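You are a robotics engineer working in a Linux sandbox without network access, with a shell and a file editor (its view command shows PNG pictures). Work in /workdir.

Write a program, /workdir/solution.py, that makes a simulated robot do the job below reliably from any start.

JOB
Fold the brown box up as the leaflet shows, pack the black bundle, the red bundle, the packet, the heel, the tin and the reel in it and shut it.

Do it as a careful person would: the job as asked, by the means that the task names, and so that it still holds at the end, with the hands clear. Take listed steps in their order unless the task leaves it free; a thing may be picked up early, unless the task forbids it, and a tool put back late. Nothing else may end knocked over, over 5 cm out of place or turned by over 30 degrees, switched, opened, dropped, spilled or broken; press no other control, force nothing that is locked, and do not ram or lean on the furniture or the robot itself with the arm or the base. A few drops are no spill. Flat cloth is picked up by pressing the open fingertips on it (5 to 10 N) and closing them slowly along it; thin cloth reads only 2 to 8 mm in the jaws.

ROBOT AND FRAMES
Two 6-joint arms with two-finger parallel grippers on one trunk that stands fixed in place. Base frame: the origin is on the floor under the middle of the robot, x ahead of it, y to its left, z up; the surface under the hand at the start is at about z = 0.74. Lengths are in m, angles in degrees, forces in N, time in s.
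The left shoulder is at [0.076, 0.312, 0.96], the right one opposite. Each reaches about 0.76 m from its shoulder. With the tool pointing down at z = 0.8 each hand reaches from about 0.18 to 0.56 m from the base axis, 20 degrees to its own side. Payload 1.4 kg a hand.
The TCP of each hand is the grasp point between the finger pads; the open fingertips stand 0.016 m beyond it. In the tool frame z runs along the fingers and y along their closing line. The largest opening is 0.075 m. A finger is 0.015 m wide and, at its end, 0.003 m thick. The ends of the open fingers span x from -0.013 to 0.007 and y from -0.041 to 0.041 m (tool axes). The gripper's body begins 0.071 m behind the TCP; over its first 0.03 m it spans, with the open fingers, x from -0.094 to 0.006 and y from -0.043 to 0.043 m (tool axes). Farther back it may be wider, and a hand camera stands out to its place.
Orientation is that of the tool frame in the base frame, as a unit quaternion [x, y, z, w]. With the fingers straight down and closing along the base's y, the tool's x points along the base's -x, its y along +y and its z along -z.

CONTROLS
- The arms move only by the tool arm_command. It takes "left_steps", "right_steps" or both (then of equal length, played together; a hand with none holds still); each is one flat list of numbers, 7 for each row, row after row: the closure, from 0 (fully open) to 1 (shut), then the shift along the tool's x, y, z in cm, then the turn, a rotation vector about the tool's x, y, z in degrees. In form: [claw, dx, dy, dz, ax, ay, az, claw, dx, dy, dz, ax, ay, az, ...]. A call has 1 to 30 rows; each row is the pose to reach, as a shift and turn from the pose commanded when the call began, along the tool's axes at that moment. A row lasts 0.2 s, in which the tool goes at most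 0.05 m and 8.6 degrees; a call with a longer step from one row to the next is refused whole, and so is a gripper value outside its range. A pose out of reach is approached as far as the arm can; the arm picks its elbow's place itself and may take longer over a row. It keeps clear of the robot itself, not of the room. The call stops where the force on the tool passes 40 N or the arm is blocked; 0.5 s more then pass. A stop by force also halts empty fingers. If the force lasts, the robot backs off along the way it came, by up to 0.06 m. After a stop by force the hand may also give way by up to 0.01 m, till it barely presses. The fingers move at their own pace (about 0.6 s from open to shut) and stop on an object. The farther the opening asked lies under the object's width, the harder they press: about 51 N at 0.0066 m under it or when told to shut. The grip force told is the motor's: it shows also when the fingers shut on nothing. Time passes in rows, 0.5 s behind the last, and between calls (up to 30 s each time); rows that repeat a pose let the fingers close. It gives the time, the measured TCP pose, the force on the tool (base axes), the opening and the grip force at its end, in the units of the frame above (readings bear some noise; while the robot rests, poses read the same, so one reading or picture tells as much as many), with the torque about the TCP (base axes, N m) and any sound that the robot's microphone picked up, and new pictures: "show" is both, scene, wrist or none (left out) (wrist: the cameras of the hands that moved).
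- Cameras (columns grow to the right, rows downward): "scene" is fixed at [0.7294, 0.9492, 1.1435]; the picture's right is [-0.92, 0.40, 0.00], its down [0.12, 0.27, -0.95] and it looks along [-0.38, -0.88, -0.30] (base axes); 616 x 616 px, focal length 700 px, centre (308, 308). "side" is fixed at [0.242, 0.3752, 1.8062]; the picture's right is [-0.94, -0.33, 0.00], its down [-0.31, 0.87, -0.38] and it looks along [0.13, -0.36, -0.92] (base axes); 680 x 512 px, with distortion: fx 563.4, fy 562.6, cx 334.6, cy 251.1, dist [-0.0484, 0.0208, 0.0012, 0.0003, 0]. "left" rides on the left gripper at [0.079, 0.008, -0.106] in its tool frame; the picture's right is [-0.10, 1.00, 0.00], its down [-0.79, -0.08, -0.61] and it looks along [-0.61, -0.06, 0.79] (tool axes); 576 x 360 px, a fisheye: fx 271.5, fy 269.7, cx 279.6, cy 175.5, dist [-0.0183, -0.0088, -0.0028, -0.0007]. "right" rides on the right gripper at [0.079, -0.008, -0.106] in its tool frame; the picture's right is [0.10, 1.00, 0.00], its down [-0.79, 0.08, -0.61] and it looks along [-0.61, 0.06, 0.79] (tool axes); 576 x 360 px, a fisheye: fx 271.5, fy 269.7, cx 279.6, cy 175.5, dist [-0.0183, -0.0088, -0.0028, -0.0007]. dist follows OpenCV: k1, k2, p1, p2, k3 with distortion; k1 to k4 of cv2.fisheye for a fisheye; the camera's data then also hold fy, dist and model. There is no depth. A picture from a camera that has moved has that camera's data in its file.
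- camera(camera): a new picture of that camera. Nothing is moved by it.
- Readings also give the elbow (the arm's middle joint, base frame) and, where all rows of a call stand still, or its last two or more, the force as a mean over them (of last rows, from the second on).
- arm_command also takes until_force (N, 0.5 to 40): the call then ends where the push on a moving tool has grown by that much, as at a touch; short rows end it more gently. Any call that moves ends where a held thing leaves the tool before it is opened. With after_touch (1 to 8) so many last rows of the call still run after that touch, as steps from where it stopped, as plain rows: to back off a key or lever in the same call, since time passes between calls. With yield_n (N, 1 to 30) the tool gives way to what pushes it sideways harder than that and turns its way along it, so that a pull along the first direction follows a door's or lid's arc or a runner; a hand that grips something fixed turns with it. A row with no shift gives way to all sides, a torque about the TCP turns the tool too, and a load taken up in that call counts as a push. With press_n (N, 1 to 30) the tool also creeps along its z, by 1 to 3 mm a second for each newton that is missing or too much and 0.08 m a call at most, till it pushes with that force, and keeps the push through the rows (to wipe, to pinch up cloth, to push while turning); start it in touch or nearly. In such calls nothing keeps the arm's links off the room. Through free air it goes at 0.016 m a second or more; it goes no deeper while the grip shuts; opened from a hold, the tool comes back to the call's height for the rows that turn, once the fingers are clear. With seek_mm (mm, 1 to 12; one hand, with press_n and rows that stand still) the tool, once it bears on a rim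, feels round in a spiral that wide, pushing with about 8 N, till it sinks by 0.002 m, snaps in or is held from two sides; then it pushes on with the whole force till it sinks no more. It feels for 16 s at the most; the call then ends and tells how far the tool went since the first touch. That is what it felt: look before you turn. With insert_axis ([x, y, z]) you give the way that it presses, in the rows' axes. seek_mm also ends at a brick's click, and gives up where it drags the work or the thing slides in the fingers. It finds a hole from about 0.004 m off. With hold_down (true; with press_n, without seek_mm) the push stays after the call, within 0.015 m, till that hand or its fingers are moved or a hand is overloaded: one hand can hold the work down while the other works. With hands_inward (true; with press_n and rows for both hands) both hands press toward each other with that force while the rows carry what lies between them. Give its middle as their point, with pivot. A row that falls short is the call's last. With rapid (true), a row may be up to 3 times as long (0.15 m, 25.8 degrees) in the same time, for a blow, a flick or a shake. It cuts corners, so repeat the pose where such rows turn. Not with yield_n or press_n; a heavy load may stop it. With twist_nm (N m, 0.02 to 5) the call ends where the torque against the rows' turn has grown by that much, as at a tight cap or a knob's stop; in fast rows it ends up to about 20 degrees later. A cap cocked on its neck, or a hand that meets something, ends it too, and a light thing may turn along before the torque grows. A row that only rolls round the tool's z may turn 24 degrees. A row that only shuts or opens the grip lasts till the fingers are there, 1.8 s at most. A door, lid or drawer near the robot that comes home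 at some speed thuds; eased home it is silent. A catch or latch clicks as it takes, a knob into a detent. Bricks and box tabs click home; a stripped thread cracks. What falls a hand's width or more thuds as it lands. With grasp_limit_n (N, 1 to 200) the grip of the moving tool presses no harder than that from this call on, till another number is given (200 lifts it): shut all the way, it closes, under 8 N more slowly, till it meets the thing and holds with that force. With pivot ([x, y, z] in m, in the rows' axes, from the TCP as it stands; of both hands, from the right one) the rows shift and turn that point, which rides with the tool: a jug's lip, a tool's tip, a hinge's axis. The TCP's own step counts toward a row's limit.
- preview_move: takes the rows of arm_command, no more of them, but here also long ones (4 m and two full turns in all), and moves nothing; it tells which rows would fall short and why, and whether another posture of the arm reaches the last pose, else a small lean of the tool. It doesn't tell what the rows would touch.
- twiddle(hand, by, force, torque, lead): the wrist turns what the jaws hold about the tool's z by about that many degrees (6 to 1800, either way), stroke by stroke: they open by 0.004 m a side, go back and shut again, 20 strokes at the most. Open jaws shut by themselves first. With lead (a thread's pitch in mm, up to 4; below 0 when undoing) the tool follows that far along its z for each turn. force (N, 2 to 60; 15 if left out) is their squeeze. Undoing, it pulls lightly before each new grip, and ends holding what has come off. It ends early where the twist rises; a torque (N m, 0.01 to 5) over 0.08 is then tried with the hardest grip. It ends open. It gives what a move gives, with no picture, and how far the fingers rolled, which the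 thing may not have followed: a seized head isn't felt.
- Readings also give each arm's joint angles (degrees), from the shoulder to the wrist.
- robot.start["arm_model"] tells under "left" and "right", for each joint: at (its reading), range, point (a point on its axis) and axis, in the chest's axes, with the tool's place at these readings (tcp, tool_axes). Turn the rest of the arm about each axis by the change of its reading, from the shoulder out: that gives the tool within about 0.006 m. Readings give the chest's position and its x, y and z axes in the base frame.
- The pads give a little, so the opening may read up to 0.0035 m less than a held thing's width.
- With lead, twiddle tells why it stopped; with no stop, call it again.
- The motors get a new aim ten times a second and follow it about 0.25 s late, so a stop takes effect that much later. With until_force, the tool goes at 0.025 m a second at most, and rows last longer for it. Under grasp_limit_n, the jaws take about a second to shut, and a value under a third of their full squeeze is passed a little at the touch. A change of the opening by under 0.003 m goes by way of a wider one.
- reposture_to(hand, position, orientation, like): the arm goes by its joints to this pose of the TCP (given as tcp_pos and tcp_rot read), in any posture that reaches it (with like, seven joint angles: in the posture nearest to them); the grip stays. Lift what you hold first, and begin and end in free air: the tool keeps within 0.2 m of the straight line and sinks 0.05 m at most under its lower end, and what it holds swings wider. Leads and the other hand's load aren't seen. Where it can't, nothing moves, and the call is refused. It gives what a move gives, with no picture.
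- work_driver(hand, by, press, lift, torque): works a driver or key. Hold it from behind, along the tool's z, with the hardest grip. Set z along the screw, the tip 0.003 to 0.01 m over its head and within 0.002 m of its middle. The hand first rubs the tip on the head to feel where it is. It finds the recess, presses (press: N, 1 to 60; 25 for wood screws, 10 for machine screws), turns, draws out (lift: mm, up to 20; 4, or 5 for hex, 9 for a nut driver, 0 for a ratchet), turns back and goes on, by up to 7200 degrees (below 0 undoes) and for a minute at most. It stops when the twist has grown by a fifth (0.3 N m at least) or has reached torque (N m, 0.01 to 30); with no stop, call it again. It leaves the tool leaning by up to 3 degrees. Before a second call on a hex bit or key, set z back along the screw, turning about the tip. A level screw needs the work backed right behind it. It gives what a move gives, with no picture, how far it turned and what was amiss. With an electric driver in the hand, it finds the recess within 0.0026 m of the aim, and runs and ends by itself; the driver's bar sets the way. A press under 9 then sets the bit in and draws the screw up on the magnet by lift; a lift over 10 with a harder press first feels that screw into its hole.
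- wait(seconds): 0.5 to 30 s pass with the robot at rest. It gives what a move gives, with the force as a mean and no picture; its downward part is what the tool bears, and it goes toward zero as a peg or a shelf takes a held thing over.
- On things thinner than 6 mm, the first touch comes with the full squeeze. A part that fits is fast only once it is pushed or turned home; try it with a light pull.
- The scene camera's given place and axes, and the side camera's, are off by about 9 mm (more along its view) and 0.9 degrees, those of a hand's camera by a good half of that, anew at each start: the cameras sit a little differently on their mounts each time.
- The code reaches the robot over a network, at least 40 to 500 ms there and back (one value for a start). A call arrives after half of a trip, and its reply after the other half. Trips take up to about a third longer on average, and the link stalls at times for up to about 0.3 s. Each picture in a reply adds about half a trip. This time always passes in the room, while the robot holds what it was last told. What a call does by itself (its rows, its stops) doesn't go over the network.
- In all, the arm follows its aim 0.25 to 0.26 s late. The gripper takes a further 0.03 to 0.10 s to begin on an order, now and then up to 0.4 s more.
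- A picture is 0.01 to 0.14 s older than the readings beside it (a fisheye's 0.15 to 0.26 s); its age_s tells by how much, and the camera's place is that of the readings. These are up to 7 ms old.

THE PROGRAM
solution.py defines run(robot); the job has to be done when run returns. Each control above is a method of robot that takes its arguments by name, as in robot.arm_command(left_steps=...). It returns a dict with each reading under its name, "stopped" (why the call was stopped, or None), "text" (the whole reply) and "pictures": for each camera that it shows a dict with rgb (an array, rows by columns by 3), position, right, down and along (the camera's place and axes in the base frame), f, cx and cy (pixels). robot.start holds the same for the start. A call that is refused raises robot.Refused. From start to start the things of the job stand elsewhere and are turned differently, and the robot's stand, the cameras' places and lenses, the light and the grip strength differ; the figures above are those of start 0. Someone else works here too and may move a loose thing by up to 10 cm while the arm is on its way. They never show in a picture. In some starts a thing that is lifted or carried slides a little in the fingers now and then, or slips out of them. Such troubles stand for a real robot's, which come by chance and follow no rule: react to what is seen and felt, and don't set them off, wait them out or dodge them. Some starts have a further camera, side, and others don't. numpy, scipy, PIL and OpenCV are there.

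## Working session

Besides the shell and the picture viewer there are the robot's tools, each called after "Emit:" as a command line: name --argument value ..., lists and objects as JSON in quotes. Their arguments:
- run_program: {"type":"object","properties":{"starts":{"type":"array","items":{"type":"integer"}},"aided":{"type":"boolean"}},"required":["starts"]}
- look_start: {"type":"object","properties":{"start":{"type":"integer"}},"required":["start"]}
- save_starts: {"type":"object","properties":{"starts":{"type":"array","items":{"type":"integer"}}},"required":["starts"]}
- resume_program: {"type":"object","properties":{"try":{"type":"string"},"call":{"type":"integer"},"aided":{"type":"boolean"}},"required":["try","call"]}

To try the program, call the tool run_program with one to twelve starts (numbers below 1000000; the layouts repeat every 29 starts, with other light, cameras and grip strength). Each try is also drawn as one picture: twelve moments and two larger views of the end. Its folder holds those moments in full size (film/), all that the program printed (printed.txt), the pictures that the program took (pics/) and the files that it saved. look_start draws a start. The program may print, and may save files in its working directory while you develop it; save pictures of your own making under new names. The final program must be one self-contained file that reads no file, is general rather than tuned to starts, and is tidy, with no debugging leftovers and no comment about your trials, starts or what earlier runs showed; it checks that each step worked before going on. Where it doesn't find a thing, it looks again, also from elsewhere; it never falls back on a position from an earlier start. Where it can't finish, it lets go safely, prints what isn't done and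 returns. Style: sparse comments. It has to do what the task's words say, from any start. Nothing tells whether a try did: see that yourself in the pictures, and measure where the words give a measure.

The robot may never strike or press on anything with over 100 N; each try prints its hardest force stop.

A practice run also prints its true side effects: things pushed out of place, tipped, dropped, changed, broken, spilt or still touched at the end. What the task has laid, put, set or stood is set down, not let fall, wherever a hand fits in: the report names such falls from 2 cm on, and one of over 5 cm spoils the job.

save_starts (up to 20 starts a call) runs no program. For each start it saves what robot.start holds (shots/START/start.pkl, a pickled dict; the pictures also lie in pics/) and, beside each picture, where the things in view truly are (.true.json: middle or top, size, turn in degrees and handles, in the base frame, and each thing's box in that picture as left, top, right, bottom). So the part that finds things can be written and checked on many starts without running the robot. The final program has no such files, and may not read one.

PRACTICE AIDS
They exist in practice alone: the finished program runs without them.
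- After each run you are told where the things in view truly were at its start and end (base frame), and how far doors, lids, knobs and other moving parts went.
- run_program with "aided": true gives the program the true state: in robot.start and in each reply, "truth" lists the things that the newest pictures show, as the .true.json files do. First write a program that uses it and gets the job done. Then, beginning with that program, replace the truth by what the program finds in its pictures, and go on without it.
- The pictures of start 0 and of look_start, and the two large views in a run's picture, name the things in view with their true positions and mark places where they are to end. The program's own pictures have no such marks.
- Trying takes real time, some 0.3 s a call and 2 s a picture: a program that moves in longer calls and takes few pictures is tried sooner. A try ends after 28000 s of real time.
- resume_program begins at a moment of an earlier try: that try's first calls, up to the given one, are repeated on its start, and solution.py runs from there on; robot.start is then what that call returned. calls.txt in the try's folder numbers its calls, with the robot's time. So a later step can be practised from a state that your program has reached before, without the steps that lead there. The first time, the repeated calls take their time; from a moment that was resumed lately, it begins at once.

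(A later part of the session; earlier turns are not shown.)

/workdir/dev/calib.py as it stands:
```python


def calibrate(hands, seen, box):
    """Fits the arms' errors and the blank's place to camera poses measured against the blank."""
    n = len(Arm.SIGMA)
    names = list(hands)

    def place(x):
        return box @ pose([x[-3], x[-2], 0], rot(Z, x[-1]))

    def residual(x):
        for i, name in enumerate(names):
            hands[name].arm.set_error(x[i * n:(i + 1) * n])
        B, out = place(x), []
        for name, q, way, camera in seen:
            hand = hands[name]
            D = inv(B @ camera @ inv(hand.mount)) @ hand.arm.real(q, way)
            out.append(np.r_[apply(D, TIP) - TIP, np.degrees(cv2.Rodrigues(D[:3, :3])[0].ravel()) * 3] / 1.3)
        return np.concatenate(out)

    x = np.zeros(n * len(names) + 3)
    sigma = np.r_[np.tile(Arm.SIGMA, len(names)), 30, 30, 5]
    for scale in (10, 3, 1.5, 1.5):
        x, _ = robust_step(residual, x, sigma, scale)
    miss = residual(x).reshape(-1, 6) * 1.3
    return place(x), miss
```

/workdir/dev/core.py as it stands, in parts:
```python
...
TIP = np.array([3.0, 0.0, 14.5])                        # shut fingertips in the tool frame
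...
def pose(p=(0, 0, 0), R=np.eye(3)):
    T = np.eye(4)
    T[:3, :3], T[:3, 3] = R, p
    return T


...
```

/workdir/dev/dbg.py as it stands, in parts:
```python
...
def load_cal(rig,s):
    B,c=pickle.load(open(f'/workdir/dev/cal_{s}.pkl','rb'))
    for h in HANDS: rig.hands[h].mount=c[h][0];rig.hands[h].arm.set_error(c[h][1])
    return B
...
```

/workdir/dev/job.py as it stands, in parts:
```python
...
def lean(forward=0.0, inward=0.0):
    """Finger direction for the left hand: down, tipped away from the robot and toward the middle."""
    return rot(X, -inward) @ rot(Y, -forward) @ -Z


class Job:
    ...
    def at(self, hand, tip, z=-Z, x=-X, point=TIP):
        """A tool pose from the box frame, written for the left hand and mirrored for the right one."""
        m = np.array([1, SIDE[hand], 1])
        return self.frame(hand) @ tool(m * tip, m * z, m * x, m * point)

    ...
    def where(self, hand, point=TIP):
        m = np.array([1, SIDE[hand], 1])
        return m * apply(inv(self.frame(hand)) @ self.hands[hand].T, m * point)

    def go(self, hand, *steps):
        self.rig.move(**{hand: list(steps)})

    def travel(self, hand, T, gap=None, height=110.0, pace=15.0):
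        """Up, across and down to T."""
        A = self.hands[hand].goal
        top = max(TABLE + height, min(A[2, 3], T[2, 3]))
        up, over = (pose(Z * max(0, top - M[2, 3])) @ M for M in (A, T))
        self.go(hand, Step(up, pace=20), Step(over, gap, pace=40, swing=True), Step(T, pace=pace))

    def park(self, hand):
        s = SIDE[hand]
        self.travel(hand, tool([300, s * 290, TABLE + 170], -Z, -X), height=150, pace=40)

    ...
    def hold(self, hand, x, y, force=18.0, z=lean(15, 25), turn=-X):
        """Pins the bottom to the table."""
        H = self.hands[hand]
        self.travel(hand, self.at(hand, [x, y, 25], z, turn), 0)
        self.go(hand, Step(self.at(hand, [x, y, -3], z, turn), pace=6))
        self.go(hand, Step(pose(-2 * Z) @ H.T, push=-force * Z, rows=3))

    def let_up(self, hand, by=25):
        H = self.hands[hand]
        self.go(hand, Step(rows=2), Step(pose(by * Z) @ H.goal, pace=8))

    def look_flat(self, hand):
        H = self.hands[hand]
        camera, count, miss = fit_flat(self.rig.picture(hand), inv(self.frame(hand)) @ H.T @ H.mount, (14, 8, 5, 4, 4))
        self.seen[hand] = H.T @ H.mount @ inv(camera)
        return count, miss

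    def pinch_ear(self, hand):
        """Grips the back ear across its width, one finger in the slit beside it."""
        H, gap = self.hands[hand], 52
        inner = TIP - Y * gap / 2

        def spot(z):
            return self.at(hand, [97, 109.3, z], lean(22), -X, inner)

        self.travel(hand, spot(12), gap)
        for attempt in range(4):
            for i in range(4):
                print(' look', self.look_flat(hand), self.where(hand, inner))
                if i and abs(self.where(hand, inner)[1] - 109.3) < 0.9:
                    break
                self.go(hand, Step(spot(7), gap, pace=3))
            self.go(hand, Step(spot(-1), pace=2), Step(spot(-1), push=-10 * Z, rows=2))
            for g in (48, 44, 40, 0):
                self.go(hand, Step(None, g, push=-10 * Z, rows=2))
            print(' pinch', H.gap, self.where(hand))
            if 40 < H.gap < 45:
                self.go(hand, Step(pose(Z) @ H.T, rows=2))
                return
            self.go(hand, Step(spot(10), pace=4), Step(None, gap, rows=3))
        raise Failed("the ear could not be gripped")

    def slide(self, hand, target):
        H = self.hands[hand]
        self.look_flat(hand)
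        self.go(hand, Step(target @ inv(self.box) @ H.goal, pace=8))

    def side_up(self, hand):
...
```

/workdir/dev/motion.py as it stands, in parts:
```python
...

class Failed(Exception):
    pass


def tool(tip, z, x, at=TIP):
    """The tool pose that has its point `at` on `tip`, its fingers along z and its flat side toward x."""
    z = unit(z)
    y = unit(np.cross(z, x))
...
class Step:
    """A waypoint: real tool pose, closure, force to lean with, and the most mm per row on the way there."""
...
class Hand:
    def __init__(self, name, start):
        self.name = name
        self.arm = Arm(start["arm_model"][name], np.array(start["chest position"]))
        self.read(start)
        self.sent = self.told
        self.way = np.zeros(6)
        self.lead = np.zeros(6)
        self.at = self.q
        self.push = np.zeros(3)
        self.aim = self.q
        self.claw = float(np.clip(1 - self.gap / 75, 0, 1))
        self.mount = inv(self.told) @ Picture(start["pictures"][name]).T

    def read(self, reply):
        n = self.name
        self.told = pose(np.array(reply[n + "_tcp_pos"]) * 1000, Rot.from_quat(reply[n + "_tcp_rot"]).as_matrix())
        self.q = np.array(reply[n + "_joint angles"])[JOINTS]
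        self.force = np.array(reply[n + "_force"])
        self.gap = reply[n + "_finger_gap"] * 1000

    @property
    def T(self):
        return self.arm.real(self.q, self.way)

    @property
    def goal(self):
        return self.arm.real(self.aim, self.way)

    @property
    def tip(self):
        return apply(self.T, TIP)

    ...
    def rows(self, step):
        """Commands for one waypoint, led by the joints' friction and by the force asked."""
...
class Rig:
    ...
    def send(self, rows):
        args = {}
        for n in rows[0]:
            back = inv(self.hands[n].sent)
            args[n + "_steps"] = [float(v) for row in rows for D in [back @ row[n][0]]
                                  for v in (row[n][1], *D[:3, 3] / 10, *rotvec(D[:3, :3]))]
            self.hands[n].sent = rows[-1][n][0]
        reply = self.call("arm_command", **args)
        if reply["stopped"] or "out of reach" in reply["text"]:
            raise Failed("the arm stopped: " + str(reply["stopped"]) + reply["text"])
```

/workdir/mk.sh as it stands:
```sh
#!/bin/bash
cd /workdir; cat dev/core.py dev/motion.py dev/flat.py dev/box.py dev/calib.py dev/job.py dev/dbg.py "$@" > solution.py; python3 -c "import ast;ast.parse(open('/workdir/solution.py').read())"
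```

```bash
cd /workdir && head -60 runs/022_start10/printed.txt; cat runs/022_start10/calls.txt | head -70 | cut -c1-150; ls runs/022_start10/pics
```

```text
#3 start [0.392, 0.04, 0.741] -90.0 0 
 look (124, np.float64(0.17283040375032982)) [101.8 104.5  16.6]
 look (113, np.float64(0.1621529551817194)) [ 97.1 106.3   5. ]
 look (113, np.float64(0.1692474501191924)) [ 97.1 106.3   4.7]
 look (118, np.float64(0.15438264659934198)) [ 93.5 106.9   4.9]
 pinch 0.0 [ 98.1 134.3   1.4]
 look (115, np.float64(0.20687218110782712)) [ 94.4 120.7  11. ]
 look (117, np.float64(0.15687979226479126)) [101.7 112.6  10. ]
 look (116, np.float64(0.18105108407530585)) [102.3 110.5   9.5]
 look (115, np.float64(0.15634069426028863)) [ 96.4 109.5   8. ]
 pinch 0.0 [ 97.7 137.    3.4]
 look (116, np.float64(0.16845251345101006)) [ 93.4 114.4   9.3]
 look (111, np.float64(0.17622047766437038)) [101.  110.8  12.3]
 look (114, np.float64(0.1656274596076211)) [102.2 110.5  11.1]
 look (114, np.float64(0.17905492438612824)) [ 97.8 110.3   6.6]
 pinch 0.1 [ 99.5 137.5   2.3]
 look (118, np.float64(0.16954234510304905)) [ 93.4 113.2   9.7]
 look (110, np.float64(0.16259006849688218)) [102.8 108.6  10.8]
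Traceback (most recent call last):
  File "solution.py", line 707, in run
    j.pinch_ear('left');j.slide('left',pose([370,0,740]));j.sense('slid')
    ~~~~~~~~~~~^^^^^^^^
  File "solution.py", line 602, in pinch_ear
    self.go(hand, Step(None, g, push=-10 * Z, rows=2))
    ~~~~~~~^^^^^^^^^^^^^^^^^^^^^^^^^^^^^^^^^^^^^^^^^^^
  File "solution.py", line 544, in go
    self.rig.move(**{hand: list(steps)})
    ~~~~~~~~~~~~~^^^^^^^^^^^^^^^^^^^^^^^
  File "solution.py", line 373, in move
    self.send(rows[i:i + 30])
    ~~~~~~~~~^^^^^^^^^^^^^^^^
  File "solution.py", line 384, in send
    raise Failed("the arm stopped: " + str(reply["stopped"]) + reply["text"])
<run_path>.Failed: the arm stopped: stopped in row 1 (left hand): the force on the tool passed its limit at 40 N (the readings are from after the stop); the commanded pose is now the measured onetime_s: 53.4
left_tcp_pos: [0.4937, 0.1494, 0.7646]
left_tcp_rot: [0.017, 0.976, -0.004, 0.219]
left_force: [-0.7, 0.2, 2.8]
left_mean force: [-1.37, 0.22, 13.42]
left_ft_torque: [-0.01, 0.02, 0.01]
left_finger_gap: 0.0
left_grasp_force: 0.1
left_joint angles: [20.4, 42.6, 0.0, 98.5, 14.7, 97.8, 16.7]
left_elbow: [0.2453, 0.2335, 1.1565]
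right_tcp_pos: [0.2967, -0.2874, 0.9265]
right_tcp_rot: [0.032, 0.999, 0.018, -0.015]
right_force: [0.2, 1.0, -0.7]
right_mean force: [0.82, -0.33, -0.23]
right_ft_torque: [0.03, 0.01, 0.02]
right_finger_gap: 0.0748
right_grasp_force: 0.1
right_joint angles: [0.7, 4.8, 0.0, 112.3, 64.6, 87.9, 4.3]
right_elbow: [0.1018, -0.2998, 1.2243]
left joints allow a turn about the tool's z of: [140.0, -100.0]
chest position: [-0.0001, -0.0001, 0.9599]
chest axes: [[1.0, 0.0, 0.0001], [0.0, 1.0, 0.0], [-0.0001, 0.0, 1.0]]
stops so far: 1, the hardest at 40 N
1 2.2 s arm_command
2 4.6 s arm_command
3 4.7 s camera
4 8.0 s arm_command
5 8.0 s camera
6 9.7 s arm_command
7 9.8 s camera
8 10.9 s arm_command
9 10.9 s camera
10 11.8 s arm_command
11 11.9 s camera
12 12.8 s arm_command
13 14.5 s arm_command
14 15.5 s arm_command
15 16.5 s arm_command
16 17.5 s arm_command
17 18.7 s arm_command
18 20.9 s arm_command
19 21.0 s camera
20 22.4 s arm_command
21 22.5 s camera
22 23.4 s arm_command
23 23.5 s camera
24 24.4 s arm_command
25 24.4 s camera
26 26.5 s arm_command
27 27.5 s arm_command
28 28.5 s arm_command
29 29.7 s arm_command
30 30.9 s arm_command
31 33.1 s arm_command
32 33.1 s camera
33 34.4 s arm_command
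34 34.5 s camera
35 35.4 s arm_command
36 35.4 s camera
37 36.3 s arm_command
38 36.4 s camera
39 37.3 s arm_command
40 39.3 s arm_command
41 40.3 s arm_command
42 41.3 s arm_command
43 42.3 s arm_command
44 43.5 s arm_command
45 45.9 s arm_command
46 45.9 s camera
47 47.2 s arm_command
48 47.3 s camera
49 49.4 s arm_command
50 50.4 s arm_command
51 51.4 s arm_command
52 52.4 s arm_command
53 53.4 s arm_command
000_left.json
000_left.png
000_right.json
000_right.png
000_scene.json
000_scene.png
000_side.json
000_side.png
003_side.json
003_side.png
006_left.json
006_left.png
008_left.json
008_left.png
010_left.json
010_left.png
012_left.json
012_left.png
022_left.json
022_left.png
024_left.json
024_left.png
026_left.json
026_left.png
028_left.json
028_left.png
037_left.json
037_left.png
039_left.json
039_left.png
041_left.json
041_left.png
043_left.json
043_left.png
053_left.json
053_left.png
055_left.json
055_left.png
```

View /workdir/runs/022_start10/film.png

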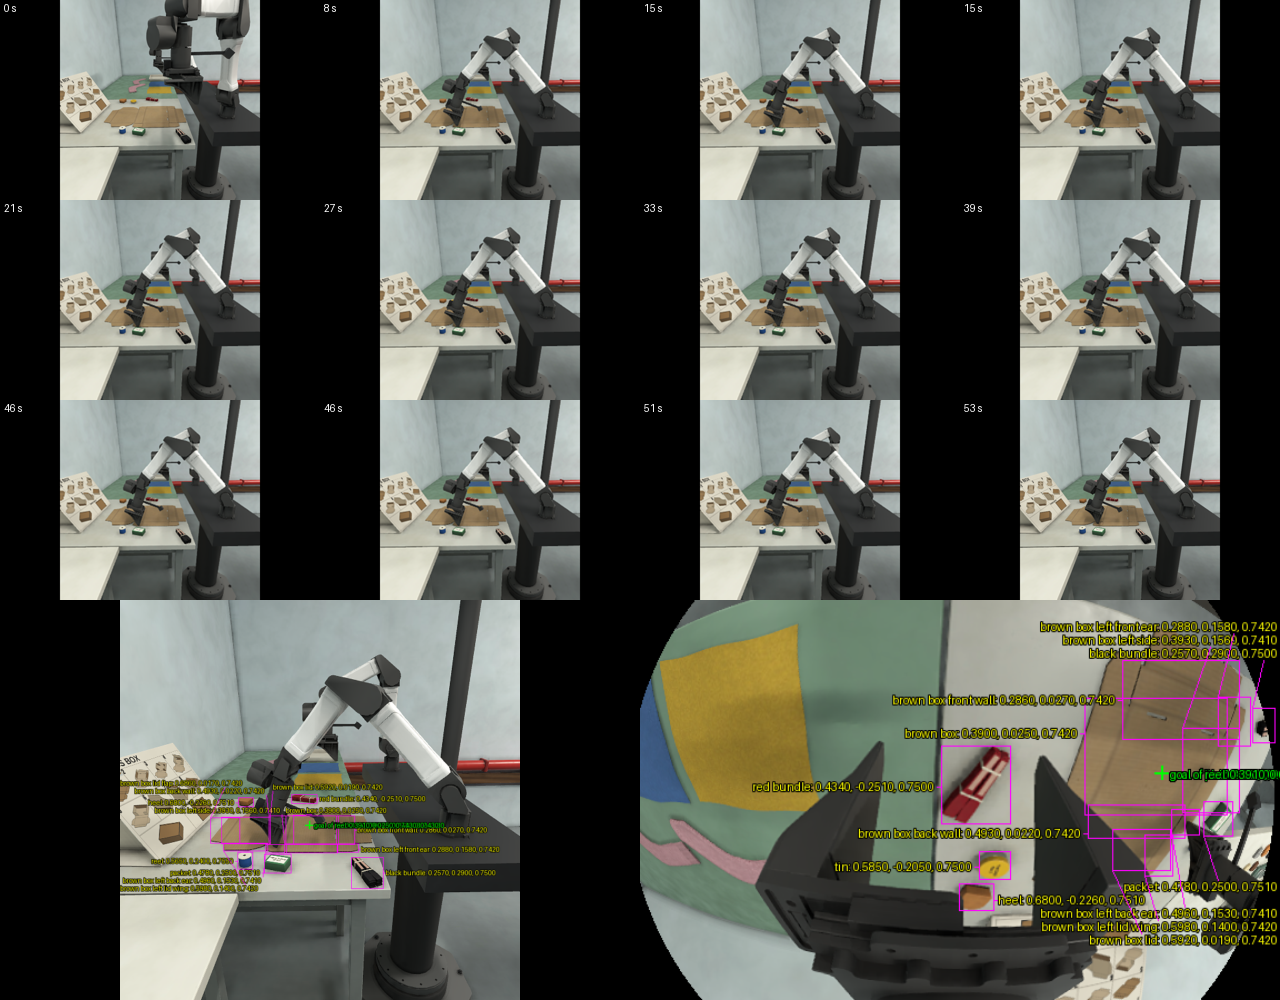

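```bash
cd /workdir
python3 - <<'E'
s=open('/workdir/dev/motion.py').read()
s=s.replace('''class Failed(Exception):
    pass
''','''class Failed(Exception):
    pass


class Stopped(Failed):
    pass
''')
s=s.replace('''        self.read(start)
        self.sent = self.told
        self.way = np.zeros(6)
        self.lead = np.zeros(6)
        self.at = self.q
        self.push = np.zeros(3)
        self.aim = self.q
''','''        self.read(start)
        self.settle()
        self.way = np.zeros(6)
''')
s=s.replace('''    @property
    def T(self):''','''    def settle(self):
        """Takes the measured pose as the commanded one, as the robot does after a stop."""
        self.sent, self.aim, self.at = self.told, self.q, self.q
        self.lead, self.push = np.zeros(6), np.zeros(3)

    @property
    def T(self):''')
s=s.replace('''            raise Failed("the arm stopped: " + str(reply["stopped"]) + reply["text"])''','''            for n in rows[0]:
                self.hands[n].settle()
            raise Stopped(str(reply["stopped"] or "a pose was out of reach"))''')
open('/workdir/dev/motion.py','w').write(s)
E
cat > dev/e1.py <<'E'
def run(robot):
    j=Job(robot);j.box=load_cal(j.rig,10)
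    j.park('right');j.park('left')
    j.sense('start',('side',))
    j.hold('right',0,-10,15)
    h='left';H=j.hands[h];gap=56;inner=TIP-Y*gap/2
    first=True
    for pitch,F,roll in [(0,10,0),(22,10,0),(10,10,0),(22,20,0),(0,20,0),(22,20,2),(22,10,-2),(10,20,0),(0,5,0),(-8,10,0),(32,15,0)]:
      try:
        spot=lambda z:j.at(h,[95,106.5,z],lean(pitch,roll),-X,inner)
        if first: j.travel(h,spot(14),gap);first=False
        else: j.go(h,Step(spot(14),gap,pace=8))
        j.look_flat(h);j.go(h,Step(spot(7),pace=4));j.look_flat(h)
        j.go(h,Step(spot(0),pace=3),Step(spot(0),push=-F*Z,rows=3))
        print('TRIAL',pitch,F,roll)
        for g in (56,53,50,47,44,41,38,0):
            j.go(h,Step(None,g,push=-F*Z,rows=1))
            j.look_flat(h)
            print(f'  g{g} gap {H.gap:.1f} grip {j.rig.reply[h+"_grasp_force"]:.0f} in',j.where(h,TIP-Y*H.gap/2),'out',j.where(h,TIP+Y*H.gap/2),'F',H.force,'z %.1f'%H.tip[2])
            if H.gap<39: break
        j.go(h,Step(None,max(H.gap+8,50) if H.gap>39 else None,rows=2),Step(pose(12*Z)@H.goal,pace=5))
      except Stopped as e:
        print('STOP',e);j.go(h,Step(pose(15*Z)@H.goal,gap,pace=5))
E
./mk.sh dev/e1.py
```

```text
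(no output)
```

Emit:
run_program --starts '[10]' --aided true

```text
start 10: the program ran to its end; ended at 186 s after 234 calls; force stops 2, the hardest at 40 N; side effects: none; picture: runs/023_start10/film.png
truly, at the start (base frame, m): brown box middle [0.392, 0.04, 0.741], turned -90.0 degrees; black bundle middle [0.257, 0.29, 0.75], turned 21.0 degrees; brown box inside top [0.393, 0.04, 0.743], turned -90.0 degrees; red bundle middle [0.434, -0.251, 0.75], turned -116.0 degrees; packet middle [0.478, 0.25, 0.751], turned 163.0 degrees; heel middle [0.68, -0.226, 0.751], turned 73.0 degrees; tin middle [0.585, -0.205, 0.75], turned -2.0 degrees; reel middle [0.565, 0.24, 0.755], turned 147.0 degrees; yellow duster middle [0.373, -0.577, 0.74]; pink sock middle [0.64, -0.682, 0.743]; brown box left front ear middle [0.287, 0.172, 0.741], turned to -0.0 degrees (shut 90.0, open 0.0); brown box left side middle [0.392, 0.171, 0.741], turned to 0.0 degrees (shut 90.0, open 0.0)
truly, at the end (base frame, m): brown box middle [0.398, 0.033, 0.742], turned -91.0 degrees; black bundle middle [0.257, 0.29, 0.75], turned 21.0 degrees; brown box inside top [0.4, 0.033, 0.743], turned -91.0 degrees; red bundle middle [0.434, -0.251, 0.75], turned -116.0 degrees; packet middle [0.478, 0.25, 0.751], turned 163.0 degrees; heel middle [0.68, -0.226, 0.751], turned 73.0 degrees; tin middle [0.585, -0.205, 0.75], turned -2.0 degrees; reel middle [0.565, 0.24, 0.755], turned 147.0 degrees; brown box left back ear middle [0.503, 0.162, 0.742], turned to 0.1 degrees (shut 90.0, open 0.0); brown box left side middle [0.4, 0.164, 0.742], turned to 0.2 degrees (shut 90.0, open 0.0); brown box front wall middle [0.294, 0.034, 0.742], turned to 0.0 degrees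 (shut 90.0, open 0.0); brown box back wall middle [0.502, 0.031, 0.742], turned to -0.0 degrees (shut 90.0, open 0.0); brown box left lid wing middle [0.605, 0.151, 0.742], turned to 0.2 degrees (shut 90.0, open 0.0); brown box wall top middle [0.266, 0.034, 0.742], turned to 0.0 degrees (shut 90.0, open 0.0); brown box right side middle [0.396, -0.099, 0.742], turned to 0.1 degrees (shut 90.0, open 0.0); brown box left front ear middle [0.295, 0.165, 0.742], turned to 0.0 degrees (shut 90.0, open 0.0)
truly, parts that move: brown box left front ear turns from 90 (shut) to 0 (open) degrees: -0 at the start, -0 to -0 on the way, 0 at the end; brown box left side turns from 90 (shut) to 0 (open) degrees: 0 at the start, 0 to 1.2 on the way, 0.2 at the end; brown box right front ear turns from 90 (shut) to 0 (open) degrees: -0 at the start, -0 to -0 on the way, -0 at the end; brown box right side turns from 90 (shut) to 0 (open) degrees: 0 at the start, 0 to 0.1 on the way, 0.1 at the end; brown box right back ear turns from 90 (shut) to 0 (open) degrees: 0 at the start, 0 to 0 on the way, 0 at the end; brown box front wall turns from 90 (shut) to 0 (open) degrees: -0 at the start, -0 to 0.1 on the way, 0 at the end; brown box wall top turns from 90 (shut) to 0 (open) degrees: -0 at the start, -0 to -0 on the way, 0 at the end; brown box inner wall turns from 90 (shut) to 0 (open) degrees: -0 at the start, -0 to -0 on the way, 0 at the end
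 row 1 (left hand): the force on the tool passed its limit at 40 N (the readings are from after the stop); the commanded pose is now the measured one
TRIAL 0 5 0
  g56 gap 56.3 grip 0 in [ 84.8 106.8   2.7] out [ 84.2 163.1   2.5] F [-5.3  1.2  8. ] z 742.1
  g53 gap 53.4 grip 0 in [ 84.8 106.8   2.8] out [ 84.1 160.2   2.4] F [-5.2  1.   6.7] z 742.1
  g50 gap 50.2 grip 0 in [ 85.  106.9   2.6] out [ 84.4 157.1   1.9] F [ 1.1 -0.3  6.8] z 743.1
  g47 gap 47.6 grip 0 in [ 85.1 106.8   2.5] out [ 84.5 154.4   1.7] F [-2.5  0.2  7.2] z 741.9
  g44 gap 44.5 grip 2 in [ 85.5 109.2   2.5] out [ 84.9 153.7   1.9] F [-4.5  1.   6.9] z 742.0
  g41 gap 42.4 grip 16 in [ 86.8 111.    0.5] out [ 86.3 153.4   0.2] F [-3.1  1.5  6.3] z 740.2
  g38 gap 42.2 grip 46 in [ 86.8 111.1   0.4] out [ 86.3 153.3   0.1] F [-4.4  1.1  6.7] z 740.2
  g0 gap 42.1 grip 60 in [ 86.7 111.2   0.5] out [ 86.2 153.3   0.2] F [-2.6  1.1  6.8] z 739.8
TRIAL -8 10 0
  g56 gap 56.3 grip 0 in [ 90.  105.9   3.7] out [ 88.9 162.2   3.4] F [-4.4  2.  11. ] z 741.9
  g53 gap 52.9 grip 0 in [ 90.  106.1   3.7] out [ 89.  159.    3.2] F [-4.   1.4 11.6] z 742.0
  g50 gap 50.2 grip 0 in [ 89.9 106.    3.9] out [ 88.9 156.2   3.1] F [-1.4  0.6  9.1] z 742.7
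  g47 gap 47.6 grip 1 in [ 89.8 106.1   4.1] out [ 88.7 153.7   3.3] F [-4.4  1.   5.4] z 742.8
  g44 gap 44.5 grip 3 in [ 90.7 109.    4. ] out [ 89.6 153.4   3.5] F [-1.6  0.7 10.8] z 742.1
  g41 gap 42.8 grip 22 in [ 91.9 110.8   1.4] out [ 91.  153.5   1.2] F [-4.5  0.3 10.8] z 739.4
  g38 gap 42.3 grip 46 in [ 91.7 111.    1.5] out [ 90.8 153.3   1.4] F [-0.1 -0.5  8.6] z 740.5
  g0 gap 42.1 grip 60 in [ 91.7 111.1   1.4] out [ 90.9 153.2   1.3] F [ 1.2 -0.9  9.2] z 740.8
TRIAL 32 15 0
  g56 gap 56.2 grip 0 in [ 97.8 110.3   2.7] out [ 96.5 166.5   2.5] F [ 1.7  0.8 13.9] z 741.0
  g53 gap 53.5 grip 2 in [ 97.9 110.4   2.6] out [ 96.7 163.8   2.5] F [ 2.3 -0.2 12.7] z 740.9
  g50 gap 50.2 grip 1 in [ 98.6 110.6   2.6] out [ 97.9 160.8   2.5] F [ 1.5  0.8 13.5] z 741.1
  g47 gap 47.6 grip 1 in [ 98.4 110.4   2.5] out [ 97.7 158.    2.5] F [-1.7  1.7 17.5] z 739.9
  g44 gap 43.6 grip 0 in [ 98.9 110.5   2.7] out [ 98.4 154.1   2.6] F [ 1.   0.1 14.1] z 741.4
  g41 gap 42.5 grip 21 in [ 98.7 111.    2.7] out [ 98.2 153.5   2.7] F [-1.6  2.  19.2] z 740.1
  g38 gap 42.3 grip 47 in [ 98.8 111.1   2.6] out [ 98.4 153.4   2.5] F [-1.4  1.3 21.9] z 740.3
  g0 gap 42.2 grip 59 in [ 98.7 111.1   2.6] out [ 98.2 153.3   2.6] F [-2.1  1.6 19.9] z 740.1
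```

```bash
cd /workdir; cat runs/023_start10/printed.txt
```

```text
#3 start [0.392, 0.04, 0.741] -90.0 0 
TRIAL 0 10 0
  g56 gap 56.3 grip 0 in [ 94.7 102.4   3. ] out [ 93.6 158.6   1.5] F [-2.5  0.4  9.9] z 741.0
  g53 gap 53.1 grip 0 in [ 94.8 102.7   2.9] out [ 93.7 155.7   1.3] F [-0.8 -0.8  5.7] z 742.1
  g50 gap 50.4 grip 4 in [ 94.8 103.3   2.9] out [ 93.8 153.7   1.2] F [ 2.3 -1.8  9.6] z 741.7
  g47 gap 47.5 grip 5 in [ 94.7 106.3   3. ] out [ 93.8 153.8   1.6] F [ 2.7 -0.4  9.1] z 742.0
  g44 gap 45.4 grip 6 in [ 94.7 108.3   3. ] out [ 93.9 153.7   1.8] F [ 1.  -0.3  8.3] z 742.3
  g41 gap 42.3 grip 21 in [ 95.1 111.    1.1] out [ 94.5 153.3   0.4] F [ 1.4 -1.5  6.8] z 740.1
  g38 gap 42.2 grip 46 in [ 95.3 111.1   1. ] out [ 94.6 153.3   0.2] F [-1.4 -0.2  4.3] z 740.9
  g0 gap 42.1 grip 60 in [ 95.3 111.1   1. ] out [ 94.6 153.2   0.2] F [-2.5  0.9  9.2] z 739.4
TRIAL 22 10 0
  g56 gap 56.1 grip 0 in [ 95.7 105.4   3.5] out [ 96.  161.5   3.5] F [ 0.3  2.9 16.9] z 743.9
  g53 gap 52.9 grip 0 in [ 95.7 105.6   3.4] out [ 95.8 158.5   2.9] F [-0.7  0.7 15.2] z 743.4
  g50 gap 49.7 grip 0 in [ 95.7 105.8   3.5] out [ 96.  155.5   2.7] F [ 0.2  0.3 12.8] z 743.3
  g47 gap 48.0 grip 6 in [ 95.6 105.8   3.6] out [ 95.9 153.8   2.7] F [ 0.4  0.4 11. ] z 742.6
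  g44 gap 44.6 grip 6 in [ 95.6 108.9   4. ] out [ 95.8 153.5   3.4] F [ 1.2 -0.1 12.4] z 742.9
  g41 gap 42.1 grip 6 in [ 95.8 111.7   4.2] out [ 95.9 153.8   4.1] F [ 0.   0.6 11.5] z 743.5
  g38 gap 38.1 grip 3 in [ 95.4 113.9   4.4] out [ 95.8 152.    4.4] F [-0.1 -0.4 10.9] z 743.1
TRIAL 10 10 0
  g56 gap 55.5 grip 0 in [ 97.5 107.1   3.3] out [ 97.8 162.6   3.4] F [-0.4  0.8 12. ] z 742.0
  g53 gap 52.4 grip 0 in [ 97.5 107.4   3.2] out [ 97.4 159.8   2.7] F [-1.1 -0.3 12.5] z 742.0
  g50 gap 49.5 grip 0 in [ 97.4 107.5   3.3] out [ 97.3 157.    2.4] F [ 1.8 -1.1 14. ] z 742.0
  g47 gap 47.4 grip 0 in [ 97.5 107.7   3.3] out [ 97.6 155.1   2.3] F [-0.3  0.1 12.5] z 742.0
  g44 gap 45.7 grip 9 in [ 97.7 107.9   3.2] out [ 97.8 153.5   2. ] F [ 1.2 -0.2 14.2] z 741.7
  g41 gap 41.7 grip 5 in [ 97.7 112.    3.5] out [ 97.7 153.7   2.8] F [-2.1 -0.2 10.5] z 742.0
  g38 gap 38.1 grip 5 in [ 98.4 115.5   3.3] out [ 98.5 153.6   2.9] F [-0.8  0.4  9.8] z 742.4
TRIAL 22 20 0
  g56 gap 55.7 grip 0 in [ 93.5 104.9   4.1] out [ 94.1 160.6   2.6] F [ 1.   0.7 17.7] z 741.2
  g53 gap 53.0 grip 0 in [ 93.7 105.3   3.9] out [ 94.3 158.3   2.7] F [-0.8  1.4 20.4] z 741.0
  g50 gap 50.2 grip 0 in [ 93.4 105.3   4.1] out [ 94.1 155.4   2.4] F [ 0.   0.9 17.9] z 741.6
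  g47 gap 48.2 grip 7 in [ 93.5 105.4   4.1] out [ 94.2 153.6   2.3] F [-0.4  0.8 21.3] z 740.1
  g44 gap 46.2 grip 11 in [ 93.4 107.3   3.9] out [ 94.  153.5   2.6] F [-0.3  1.8 20.2] z 740.8
  g41 gap 42.9 grip 18 in [ 93.3 110.8   1.5] out [ 93.9 153.7   1.5] F [ 1.8 -2.3 16.5] z 740.3
  g38 gap 42.4 grip 46 in [ 93.4 111.    1.5] out [ 94.  153.4   1.4] F [ 1.6  0.  13.5] z 740.2
  g0 gap 42.3 grip 60 in [ 93.1 111.    1.6] out [ 93.7 153.3   1.7] F [-0.8  0.6 19.6] z 739.0
TRIAL 0 20 0
  g56 gap 56.1 grip 0 in [ 90.  107.1   2.4] out [ 89.9 163.2   2. ] F [-2.9  2.2 20.5] z 739.9
  g53 gap 53.0 grip 0 in [ 90.2 107.2   2.4] out [ 89.9 160.2   1.4] F [-0.5  0.6 16.4] z 741.0
  g50 gap 50.0 grip 0 in [ 90.1 107.2   2.4] out [ 89.8 157.2   1.1] F [ 0.3  0.2 16.4] z 740.6
  g47 gap 47.2 grip 0 in [ 90.2 107.1   2.3] out [ 89.8 154.3   0.8] F [ 0.3 -0.3 16.1] z 740.6
  g44 gap 46.4 grip 13 in [ 90.2 107.3   2.3] out [ 89.8 153.6   0.8] F [ 0.4  0.8 16.1] z 740.6
  g41 gap 42.6 grip 20 in [ 90.9 110.9   0.9] out [ 90.3 153.4   0.4] F [-0.1 -1.2 15.3] z 739.1
  g38 gap 42.3 grip 46 in [ 90.8 111.    1. ] out [ 90.2 153.3   0.4] F [-3.3 -0.1 14.9] z 739.1
  g0 gap 42.2 grip 60 in [ 90.9 111.1   0.9] out [ 90.4 153.2   0.4] F [-1.5 -0.8 14.6] z 739.1
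TRIAL 22 20 2
  g56 gap 55.9 grip 0 in [ 97.6 106.2   3.9] out [ 97.4 162.    1.4] F [-1.9  1.8 21.8] z 738.7
  g53 gap 53.8 grip 4 in [ 97.4 106.8   4. ] out [ 97.2 160.6   1.5] F [ 0.9  0.3 18.2] z 740.2
  g50 gap 49.8 grip 2 in [ 97.9 107.7   3.7] out [ 97.6 157.5   1.2] F [-1.8  1.9 22.7] z 738.8
  g47 gap 47.8 grip 4 in [ 97.5 108.2   4. ] out [ 97.2 155.9   1.6] F [-1.1  0.2 24.7] z 737.5
  g44 gap 44.5 grip 5 in [ 97.8 109.1   4. ] out [ 97.4 153.6   1.7] F [-1.8  1.8 22.3] z 738.6
STOP stopped in row 1 (left hand): the force on the tool passed its limit at 40 N (the readings are from after the stop); the commanded pose is now the measured one
TRIAL 22 10 -2
  g56 gap 56.0 grip 0 in [ 99.6 102.2   4.2] out [ 99.9 158.2   4.6] F [-1.8  0.9 16.2] z 742.9
  g53 gap 52.7 grip 0 in [ 99.4 102.4   4.2] out [ 99.7 155.1   4.3] F [-1.2  1.4 16.5] z 742.2
  g50 gap 50.8 grip 6 in [ 99.8 103.    4. ] out [100.2 153.8   3.9] F [ 0.7 -0.1  9.4] z 744.3
  g47 gap 47.1 grip 3 in [ 99.4 106.6   3.8] out [ 99.6 153.7   4.1] F [ 1.5  1.2 15.2] z 743.1
  g44 gap 45.0 grip 7 in [ 99.5 108.4   3.9] out [ 99.6 153.4   4.4] F [-1.2  1.6 11.6] z 743.1
  g41 gap 42.6 grip 18 in [ 97.9 111.    1.7] out [ 98.1 153.5   2.3] F [ 2.3  0.3 10.5] z 741.9
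  g38 gap 42.0 grip 47 in [ 97.9 111.2   1.8] out [ 98.1 153.2   2.4] F [0.  0.3 5.5] z 741.9
  g0 gap 41.9 grip 59 in [ 97.9 111.3   1.6] out [ 98.  153.2   2.3] F [0.1 0.2 4.9] z 741.8
TRIAL 10 20 0
  g56 gap 56.2 grip 0 in [ 93.6 105.8   2.8] out [ 92.9 161.9   0.6] F [-1.4  1.8 22. ] z 739.3
  g53 gap 53.7 grip 2 in [ 93.9 105.8   2.5] out [ 93.4 159.4   0.2] F [-1.8  0.  21.6] z 739.1
  g50 gap 50.0 grip 3 in [ 93.6 105.9   3. ] out [ 93.1 155.9   0.7] F [-0.8  0.1 16.3] z 740.3
  g47 gap 47.9 grip 6 in [ 93.7 105.9   2.8] out [ 93.4 153.8   0.5] F [ 0.1 -0.3 14.9] z 740.3
  g44 gap 44.6 grip 7 in [ 93.6 108.9   2.8] out [ 93.2 153.4   0.9] F [-0.1  0.4 15.1] z 740.6
STOP stopped in row 1 (left hand): the force on the tool passed its limit at 40 N (the readings are from after the stop); the commanded pose is now the measured one
TRIAL 0 5 0
  g56 gap 56.3 grip 0 in [ 84.8 106.8   2.7] out [ 84.2 163.1   2.5] F [-5.3  1.2  8. ] z 742.1
  g53 gap 53.4 grip 0 in [ 84.8 106.8   2.8] out [ 84.1 160.2   2.4] F [-5.2  1.   6.7] z 742.1
  g50 gap 50.2 grip 0 in [ 85.  106.9   2.6] out [ 84.4 157.1   1.9] F [ 1.1 -0.3  6.8] z 743.1
  g47 gap 47.6 grip 0 in [ 85.1 106.8   2.5] out [ 84.5 154.4   1.7] F [-2.5  0.2  7.2] z 741.9
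  g44 gap 44.5 grip 2 in [ 85.5 109.2   2.5] out [ 84.9 153.7   1.9] F [-4.5  1.   6.9] z 742.0
  g41 gap 42.4 grip 16 in [ 86.8 111.    0.5] out [ 86.3 153.4   0.2] F [-3.1  1.5  6.3] z 740.2
  g38 gap 42.2 grip 46 in [ 86.8 111.1   0.4] out [ 86.3 153.3   0.1] F [-4.4  1.1  6.7] z 740.2
  g0 gap 42.1 grip 60 in [ 86.7 111.2   0.5] out [ 86.2 153.3   0.2] F [-2.6  1.1  6.8] z 739.8
TRIAL -8 10 0
  g56 gap 56.3 grip 0 in [ 90.  105.9   3.7] out [ 88.9 162.2   3.4] F [-4.4  2.  11. ] z 741.9
  g53 gap 52.9 grip 0 in [ 90.  106.1   3.7] out [ 89.  159.    3.2] F [-4.   1.4 11.6] z 742.0
  g50 gap 50.2 grip 0 in [ 89.9 106.    3.9] out [ 88.9 156.2   3.1] F [-1.4  0.6  9.1] z 742.7
  g47 gap 47.6 grip 1 in [ 89.8 106.1   4.1] out [ 88.7 153.7   3.3] F [-4.4  1.   5.4] z 742.8
  g44 gap 44.5 grip 3 in [ 90.7 109.    4. ] out [ 89.6 153.4   3.5] F [-1.6  0.7 10.8] z 742.1
  g41 gap 42.8 grip 22 in [ 91.9 110.8   1.4] out [ 91.  153.5   1.2] F [-4.5  0.3 10.8] z 739.4
  g38 gap 42.3 grip 46 in [ 91.7 111.    1.5] out [ 90.8 153.3   1.4] F [-0.1 -0.5  8.6] z 740.5
  g0 gap 42.1 grip 60 in [ 91.7 111.1   1.4] out [ 90.9 153.2   1.3] F [ 1.2 -0.9  9.2] z 740.8
TRIAL 32 15 0
  g56 gap 56.2 grip 0 in [ 97.8 110.3   2.7] out [ 96.5 166.5   2.5] F [ 1.7  0.8 13.9] z 741.0
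  g53 gap 53.5 grip 2 in [ 97.9 110.4   2.6] out [ 96.7 163.8   2.5] F [ 2.3 -0.2 12.7] z 740.9
  g50 gap 50.2 grip 1 in [ 98.6 110.6   2.6] out [ 97.9 160.8   2.5] F [ 1.5  0.8 13.5] z 741.1
  g47 gap 47.6 grip 1 in [ 98.4 110.4   2.5] out [ 97.7 158.    2.5] F [-1.7  1.7 17.5] z 739.9
  g44 gap 43.6 grip 0 in [ 98.9 110.5   2.7] out [ 98.4 154.1   2.6] F [ 1.   0.1 14.1] z 741.4
  g41 gap 42.5 grip 21 in [ 98.7 111.    2.7] out [ 98.2 153.5   2.7] F [-1.6  2.  19.2] z 740.1
  g38 gap 42.3 grip 47 in [ 98.8 111.1   2.6] out [ 98.4 153.4   2.5] F [-1.4  1.3 21.9] z 740.3
  g0 gap 42.2 grip 59 in [ 98.7 111.1   2.6] out [ 98.2 153.3   2.6] F [-2.1  1.6 19.9] z 740.1
```

```bash
cd /workdir
python3 - <<'E'
s=open('/workdir/dev/job.py').read()
a=s.index('    def pinch_ear');b=s.index('    def slide')
s=s[:a]+'''    def pinch_ear(self, hand, pitch=22):
        """Grips the back ear across its width, one finger in the slit beside it."""
        H, gap = self.hands[hand], 58
        inner = TIP - Y * gap / 2

        def spot(z):
            return self.at(hand, [96, 104, z], lean(pitch, 0.5), -X, inner)

        self.travel(hand, spot(16), gap)
        for attempt in range(4):
            self.look_flat(hand)
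            self.go(hand, Step(spot(8), gap, pace=4))
            self.look_flat(hand)
            self.go(hand, Step(spot(0), pace=3), Step(spot(0), push=-9 * Z, rows=2))
            self.go(hand, *[Step(None, g, push=-9 * Z, rows=n) for g, n in ((54, 2), (49, 2), (45.7, 2), (42.5, 4))])
            g1 = H.gap
            self.go(hand, Step(None, 39, push=-9 * Z, rows=2))
            print(' pinch', g1, H.gap, self.where(hand), H.force)
            if H.gap > 41.3:
                self.go(hand, Step(None, 30, push=-6 * Z, rows=2), Step(pose(Z) @ H.T, rows=2))
                return
            self.go(hand, Step(pose(14 * Z) @ H.goal, pace=4), Step(spot(16), gap, rows=3))
        raise Failed("the ear could not be gripped")

'''+s[b:]
open('/workdir/dev/job.py','w').write(s)
E
cat > dev/e1.py <<'E'
def run(robot):
    j=Job(robot);j.box=load_cal(j.rig,10)
    j.park('right');j.park('left')
    j.sense('start',('side',))
    for p in (22,10,30,22):
        j.pinch_ear('left',p);j.go('left',Step(None,50,rows=2));j.let_up('left');j.sense()
    j.pinch_ear('left');j.slide('left',pose([370,0,740]));j.sense('slid')
    j.side_up('left');j.let_up('right');j.park('left');j.sense('',('side','scene'));j.save('a')
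    j.pinch_ear('right');j.sense()
    j.side_up('right');j.let_up('left');j.sense('',('side','scene'));j.save('b')
E
./mk.sh dev/e1.py
```

```text
(no output)
```

Emit:
run_program --starts '[10]' --aided true

```text
start 10: the program crashed; ended at 14 s after 9 calls; force stops 0; side effects: fb box left back ear is still touched; picture: runs/024_start10/film.png
truly, at the start (base frame, m): brown box middle [0.392, 0.04, 0.741], turned -90.0 degrees; black bundle middle [0.257, 0.29, 0.75], turned 21.0 degrees; brown box inside top [0.393, 0.04, 0.743], turned -90.0 degrees; red bundle middle [0.434, -0.251, 0.75], turned -116.0 degrees; packet middle [0.478, 0.25, 0.751], turned 163.0 degrees; heel middle [0.68, -0.226, 0.751], turned 73.0 degrees; tin middle [0.585, -0.205, 0.75], turned -2.0 degrees; reel middle [0.565, 0.24, 0.755], turned 147.0 degrees; yellow duster middle [0.373, -0.577, 0.74]; pink sock middle [0.64, -0.682, 0.743]; brown box left front ear middle [0.287, 0.172, 0.741], turned to -0.0 degrees (shut 90.0, open 0.0); brown box left side middle [0.392, 0.171, 0.741], turned to 0.0 degrees (shut 90.0, open 0.0)
truly, at the end (base frame, m): brown box middle [0.391, 0.037, 0.742], turned -91.0 degrees; black bundle middle [0.257, 0.29, 0.75], turned 21.0 degrees; brown box inside top [0.392, 0.037, 0.743], turned -91.0 degrees; red bundle middle [0.434, -0.251, 0.75], turned -116.0 degrees; packet middle [0.478, 0.25, 0.751], turned 163.0 degrees; heel middle [0.68, -0.226, 0.751], turned 73.0 degrees; tin middle [0.585, -0.205, 0.75], turned -2.0 degrees; reel middle [0.565, 0.24, 0.755], turned 147.0 degrees; brown box left back ear middle [0.495, 0.167, 0.742], turned to 0.0 degrees (shut 90.0, open 0.0); brown box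 left side middle [0.392, 0.168, 0.742], turned to 0.0 degrees (shut 90.0, open 0.0); brown box left lid wing middle [0.597, 0.156, 0.742], turned to 0.1 degrees (shut 90.0, open 0.0); brown box back wall middle [0.494, 0.036, 0.742], turned to 0.0 degrees (shut 90.0, open 0.0); brown box lid middle [0.593, 0.035, 0.742], turned to -0.0 degrees (shut 90.0, open 0.0); brown box left front ear middle [0.287, 0.169, 0.742], turned to 0.0 degrees (shut 90.0, open 0.0); brown box front wall middle [0.287, 0.038, 0.742], turned to -0.0 degrees (shut 90.0, open 0.0); brown box lid flap middle [0.687, 0.034, 0.741], turned to -0.0 degrees (shut 90.0, open 0.0)
truly, parts that move: brown box left front ear turns from 90 (shut) to 0 (open) degrees: -0 at the start, -0 to -0 on the way, 0 at the end; brown box left side turns from 90 (shut) to 0 (open) degrees: 0 at the start, 0 to 0 on the way, 0 at the end; brown box right front ear turns from 90 (shut) to 0 (open) degrees: -0 at the start, -0 to -0 on the way, -0 at the end; brown box right side turns from 90 (shut) to 0 (open) degrees: 0 at the start, 0 to 0 on the way, 0 at the end; brown box right back ear turns from 90 (shut) to 0 (open) degrees: 0 at the start, 0 to 0 on the way, 0 at the end; brown box front wall turns from 90 (shut) to 0 (open) degrees: -0 at the start, -0 to -0 on the way, -0 at the end; brown box wall top turns from 90 (shut) to 0 (open) degrees: -0 at the start, -0 to -0 on the way, -0 at the end; brown box inner wall turns from 90 (shut) to 0 (open) degrees: -0 at the start, -0 to -0 on the way, -0 at the end
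#3 start [0.392, 0.04, 0.741] -90.0 0 
Traceback (most recent call last):
  File "solution.py", line 714, in run
    j.pinch_ear('left',p);j.go('left',Step(None,50,rows=2));j.let_up('left');j.sense()
    ~~~~~~~~~~~^^^^^^^^^^
  File "solution.py", line 606, in pinch_ear
    self.go(hand, *[Step(None, g, push=-9 * Z, rows=n) for g, n in ((54, 2), (49, 2), (45.7, 2), (42.5, 4))])
    ~~~~~~~^^^^^^^^^^^^^^^^^^^^^^^^^^^^^^^^^^^^^^^^^^^^^^^^^^^^^^^^^^^^^^^^^^^^^^^^^^^^^^^^^^^^^^^^^^^^^^^^^^
  File "solution.py", line 551, in go
    self.rig.move(**{hand: list(steps)})
    ~~~~~~~~~~~~~^^^^^^^^^^^^^^^^^^^^^^^
  File "solution.py", line 378, in move
    self.send(rows[i:i + 30])
    ~~~~~~~~~^^^^^^^^^^^^^^^^
  File "solution.py", line 391, in send
    raise Stopped(str(reply["stopped"] or "a pose was out of reach"))
<run_path>.Stopped: stopped in row 10 (left hand): the held thing left the tool; the commanded pose is now the measured one
```

```bash
cd /workdir; head -60 runs/024_start10/printed.txt
```

```text
#3 start [0.392, 0.04, 0.741] -90.0 0 
Traceback (most recent call last):
  File "solution.py", line 714, in run
    j.pinch_ear('left',p);j.go('left',Step(None,50,rows=2));j.let_up('left');j.sense()
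    ~~~~~~~~~~~^^^^^^^^^^
  File "solution.py", line 606, in pinch_ear
    self.go(hand, *[Step(None, g, push=-9 * Z, rows=n) for g, n in ((54, 2), (49, 2), (45.7, 2), (42.5, 4))])
    ~~~~~~~^^^^^^^^^^^^^^^^^^^^^^^^^^^^^^^^^^^^^^^^^^^^^^^^^^^^^^^^^^^^^^^^^^^^^^^^^^^^^^^^^^^^^^^^^^^^^^^^^^
  File "solution.py", line 551, in go
    self.rig.move(**{hand: list(steps)})
    ~~~~~~~~~~~~~^^^^^^^^^^^^^^^^^^^^^^^
  File "solution.py", line 378, in move
    self.send(rows[i:i + 30])
    ~~~~~~~~~^^^^^^^^^^^^^^^^
  File "solution.py", line 391, in send
    raise Stopped(str(reply["stopped"] or "a pose was out of reach"))
<run_path>.Stopped: stopped in row 10 (left hand): the held thing left the tool; the commanded pose is now the measured one
```

```bash
cd /workdir && python3 - <<'E'
s=open('/workdir/dev/job.py').read()
s=s.replace('''            self.go(hand, *[Step(None, g, push=-9 * Z, rows=n) for g, n in ((54, 2), (49, 2), (45.7, 2), (42.5, 4))])
            g1 = H.gap
            self.go(hand, Step(None, 39, push=-9 * Z, rows=2))
            print(' pinch', g1, H.gap, self.where(hand), H.force)
''','''            for g, rows in ((53, 1), (49, 1), (45.7, 1), (42.5, 3), (39, 1)):
                print('  ', g, self.attempt(hand, Step(None, g, push=-9 * Z, rows=rows)), H.gap, end='')
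            print(' pinch', H.gap, self.where(hand), H.force)
''')
s=s.replace('''    def travel(''','''    def attempt(self, hand, *steps):
        try:
            self.go(hand, *steps)
        except Stopped:
            return False
        return True

    def travel(''')
open('/workdir/dev/job.py','w').write(s)
E
./mk.sh dev/e1.py
```

```text
(no output)
```

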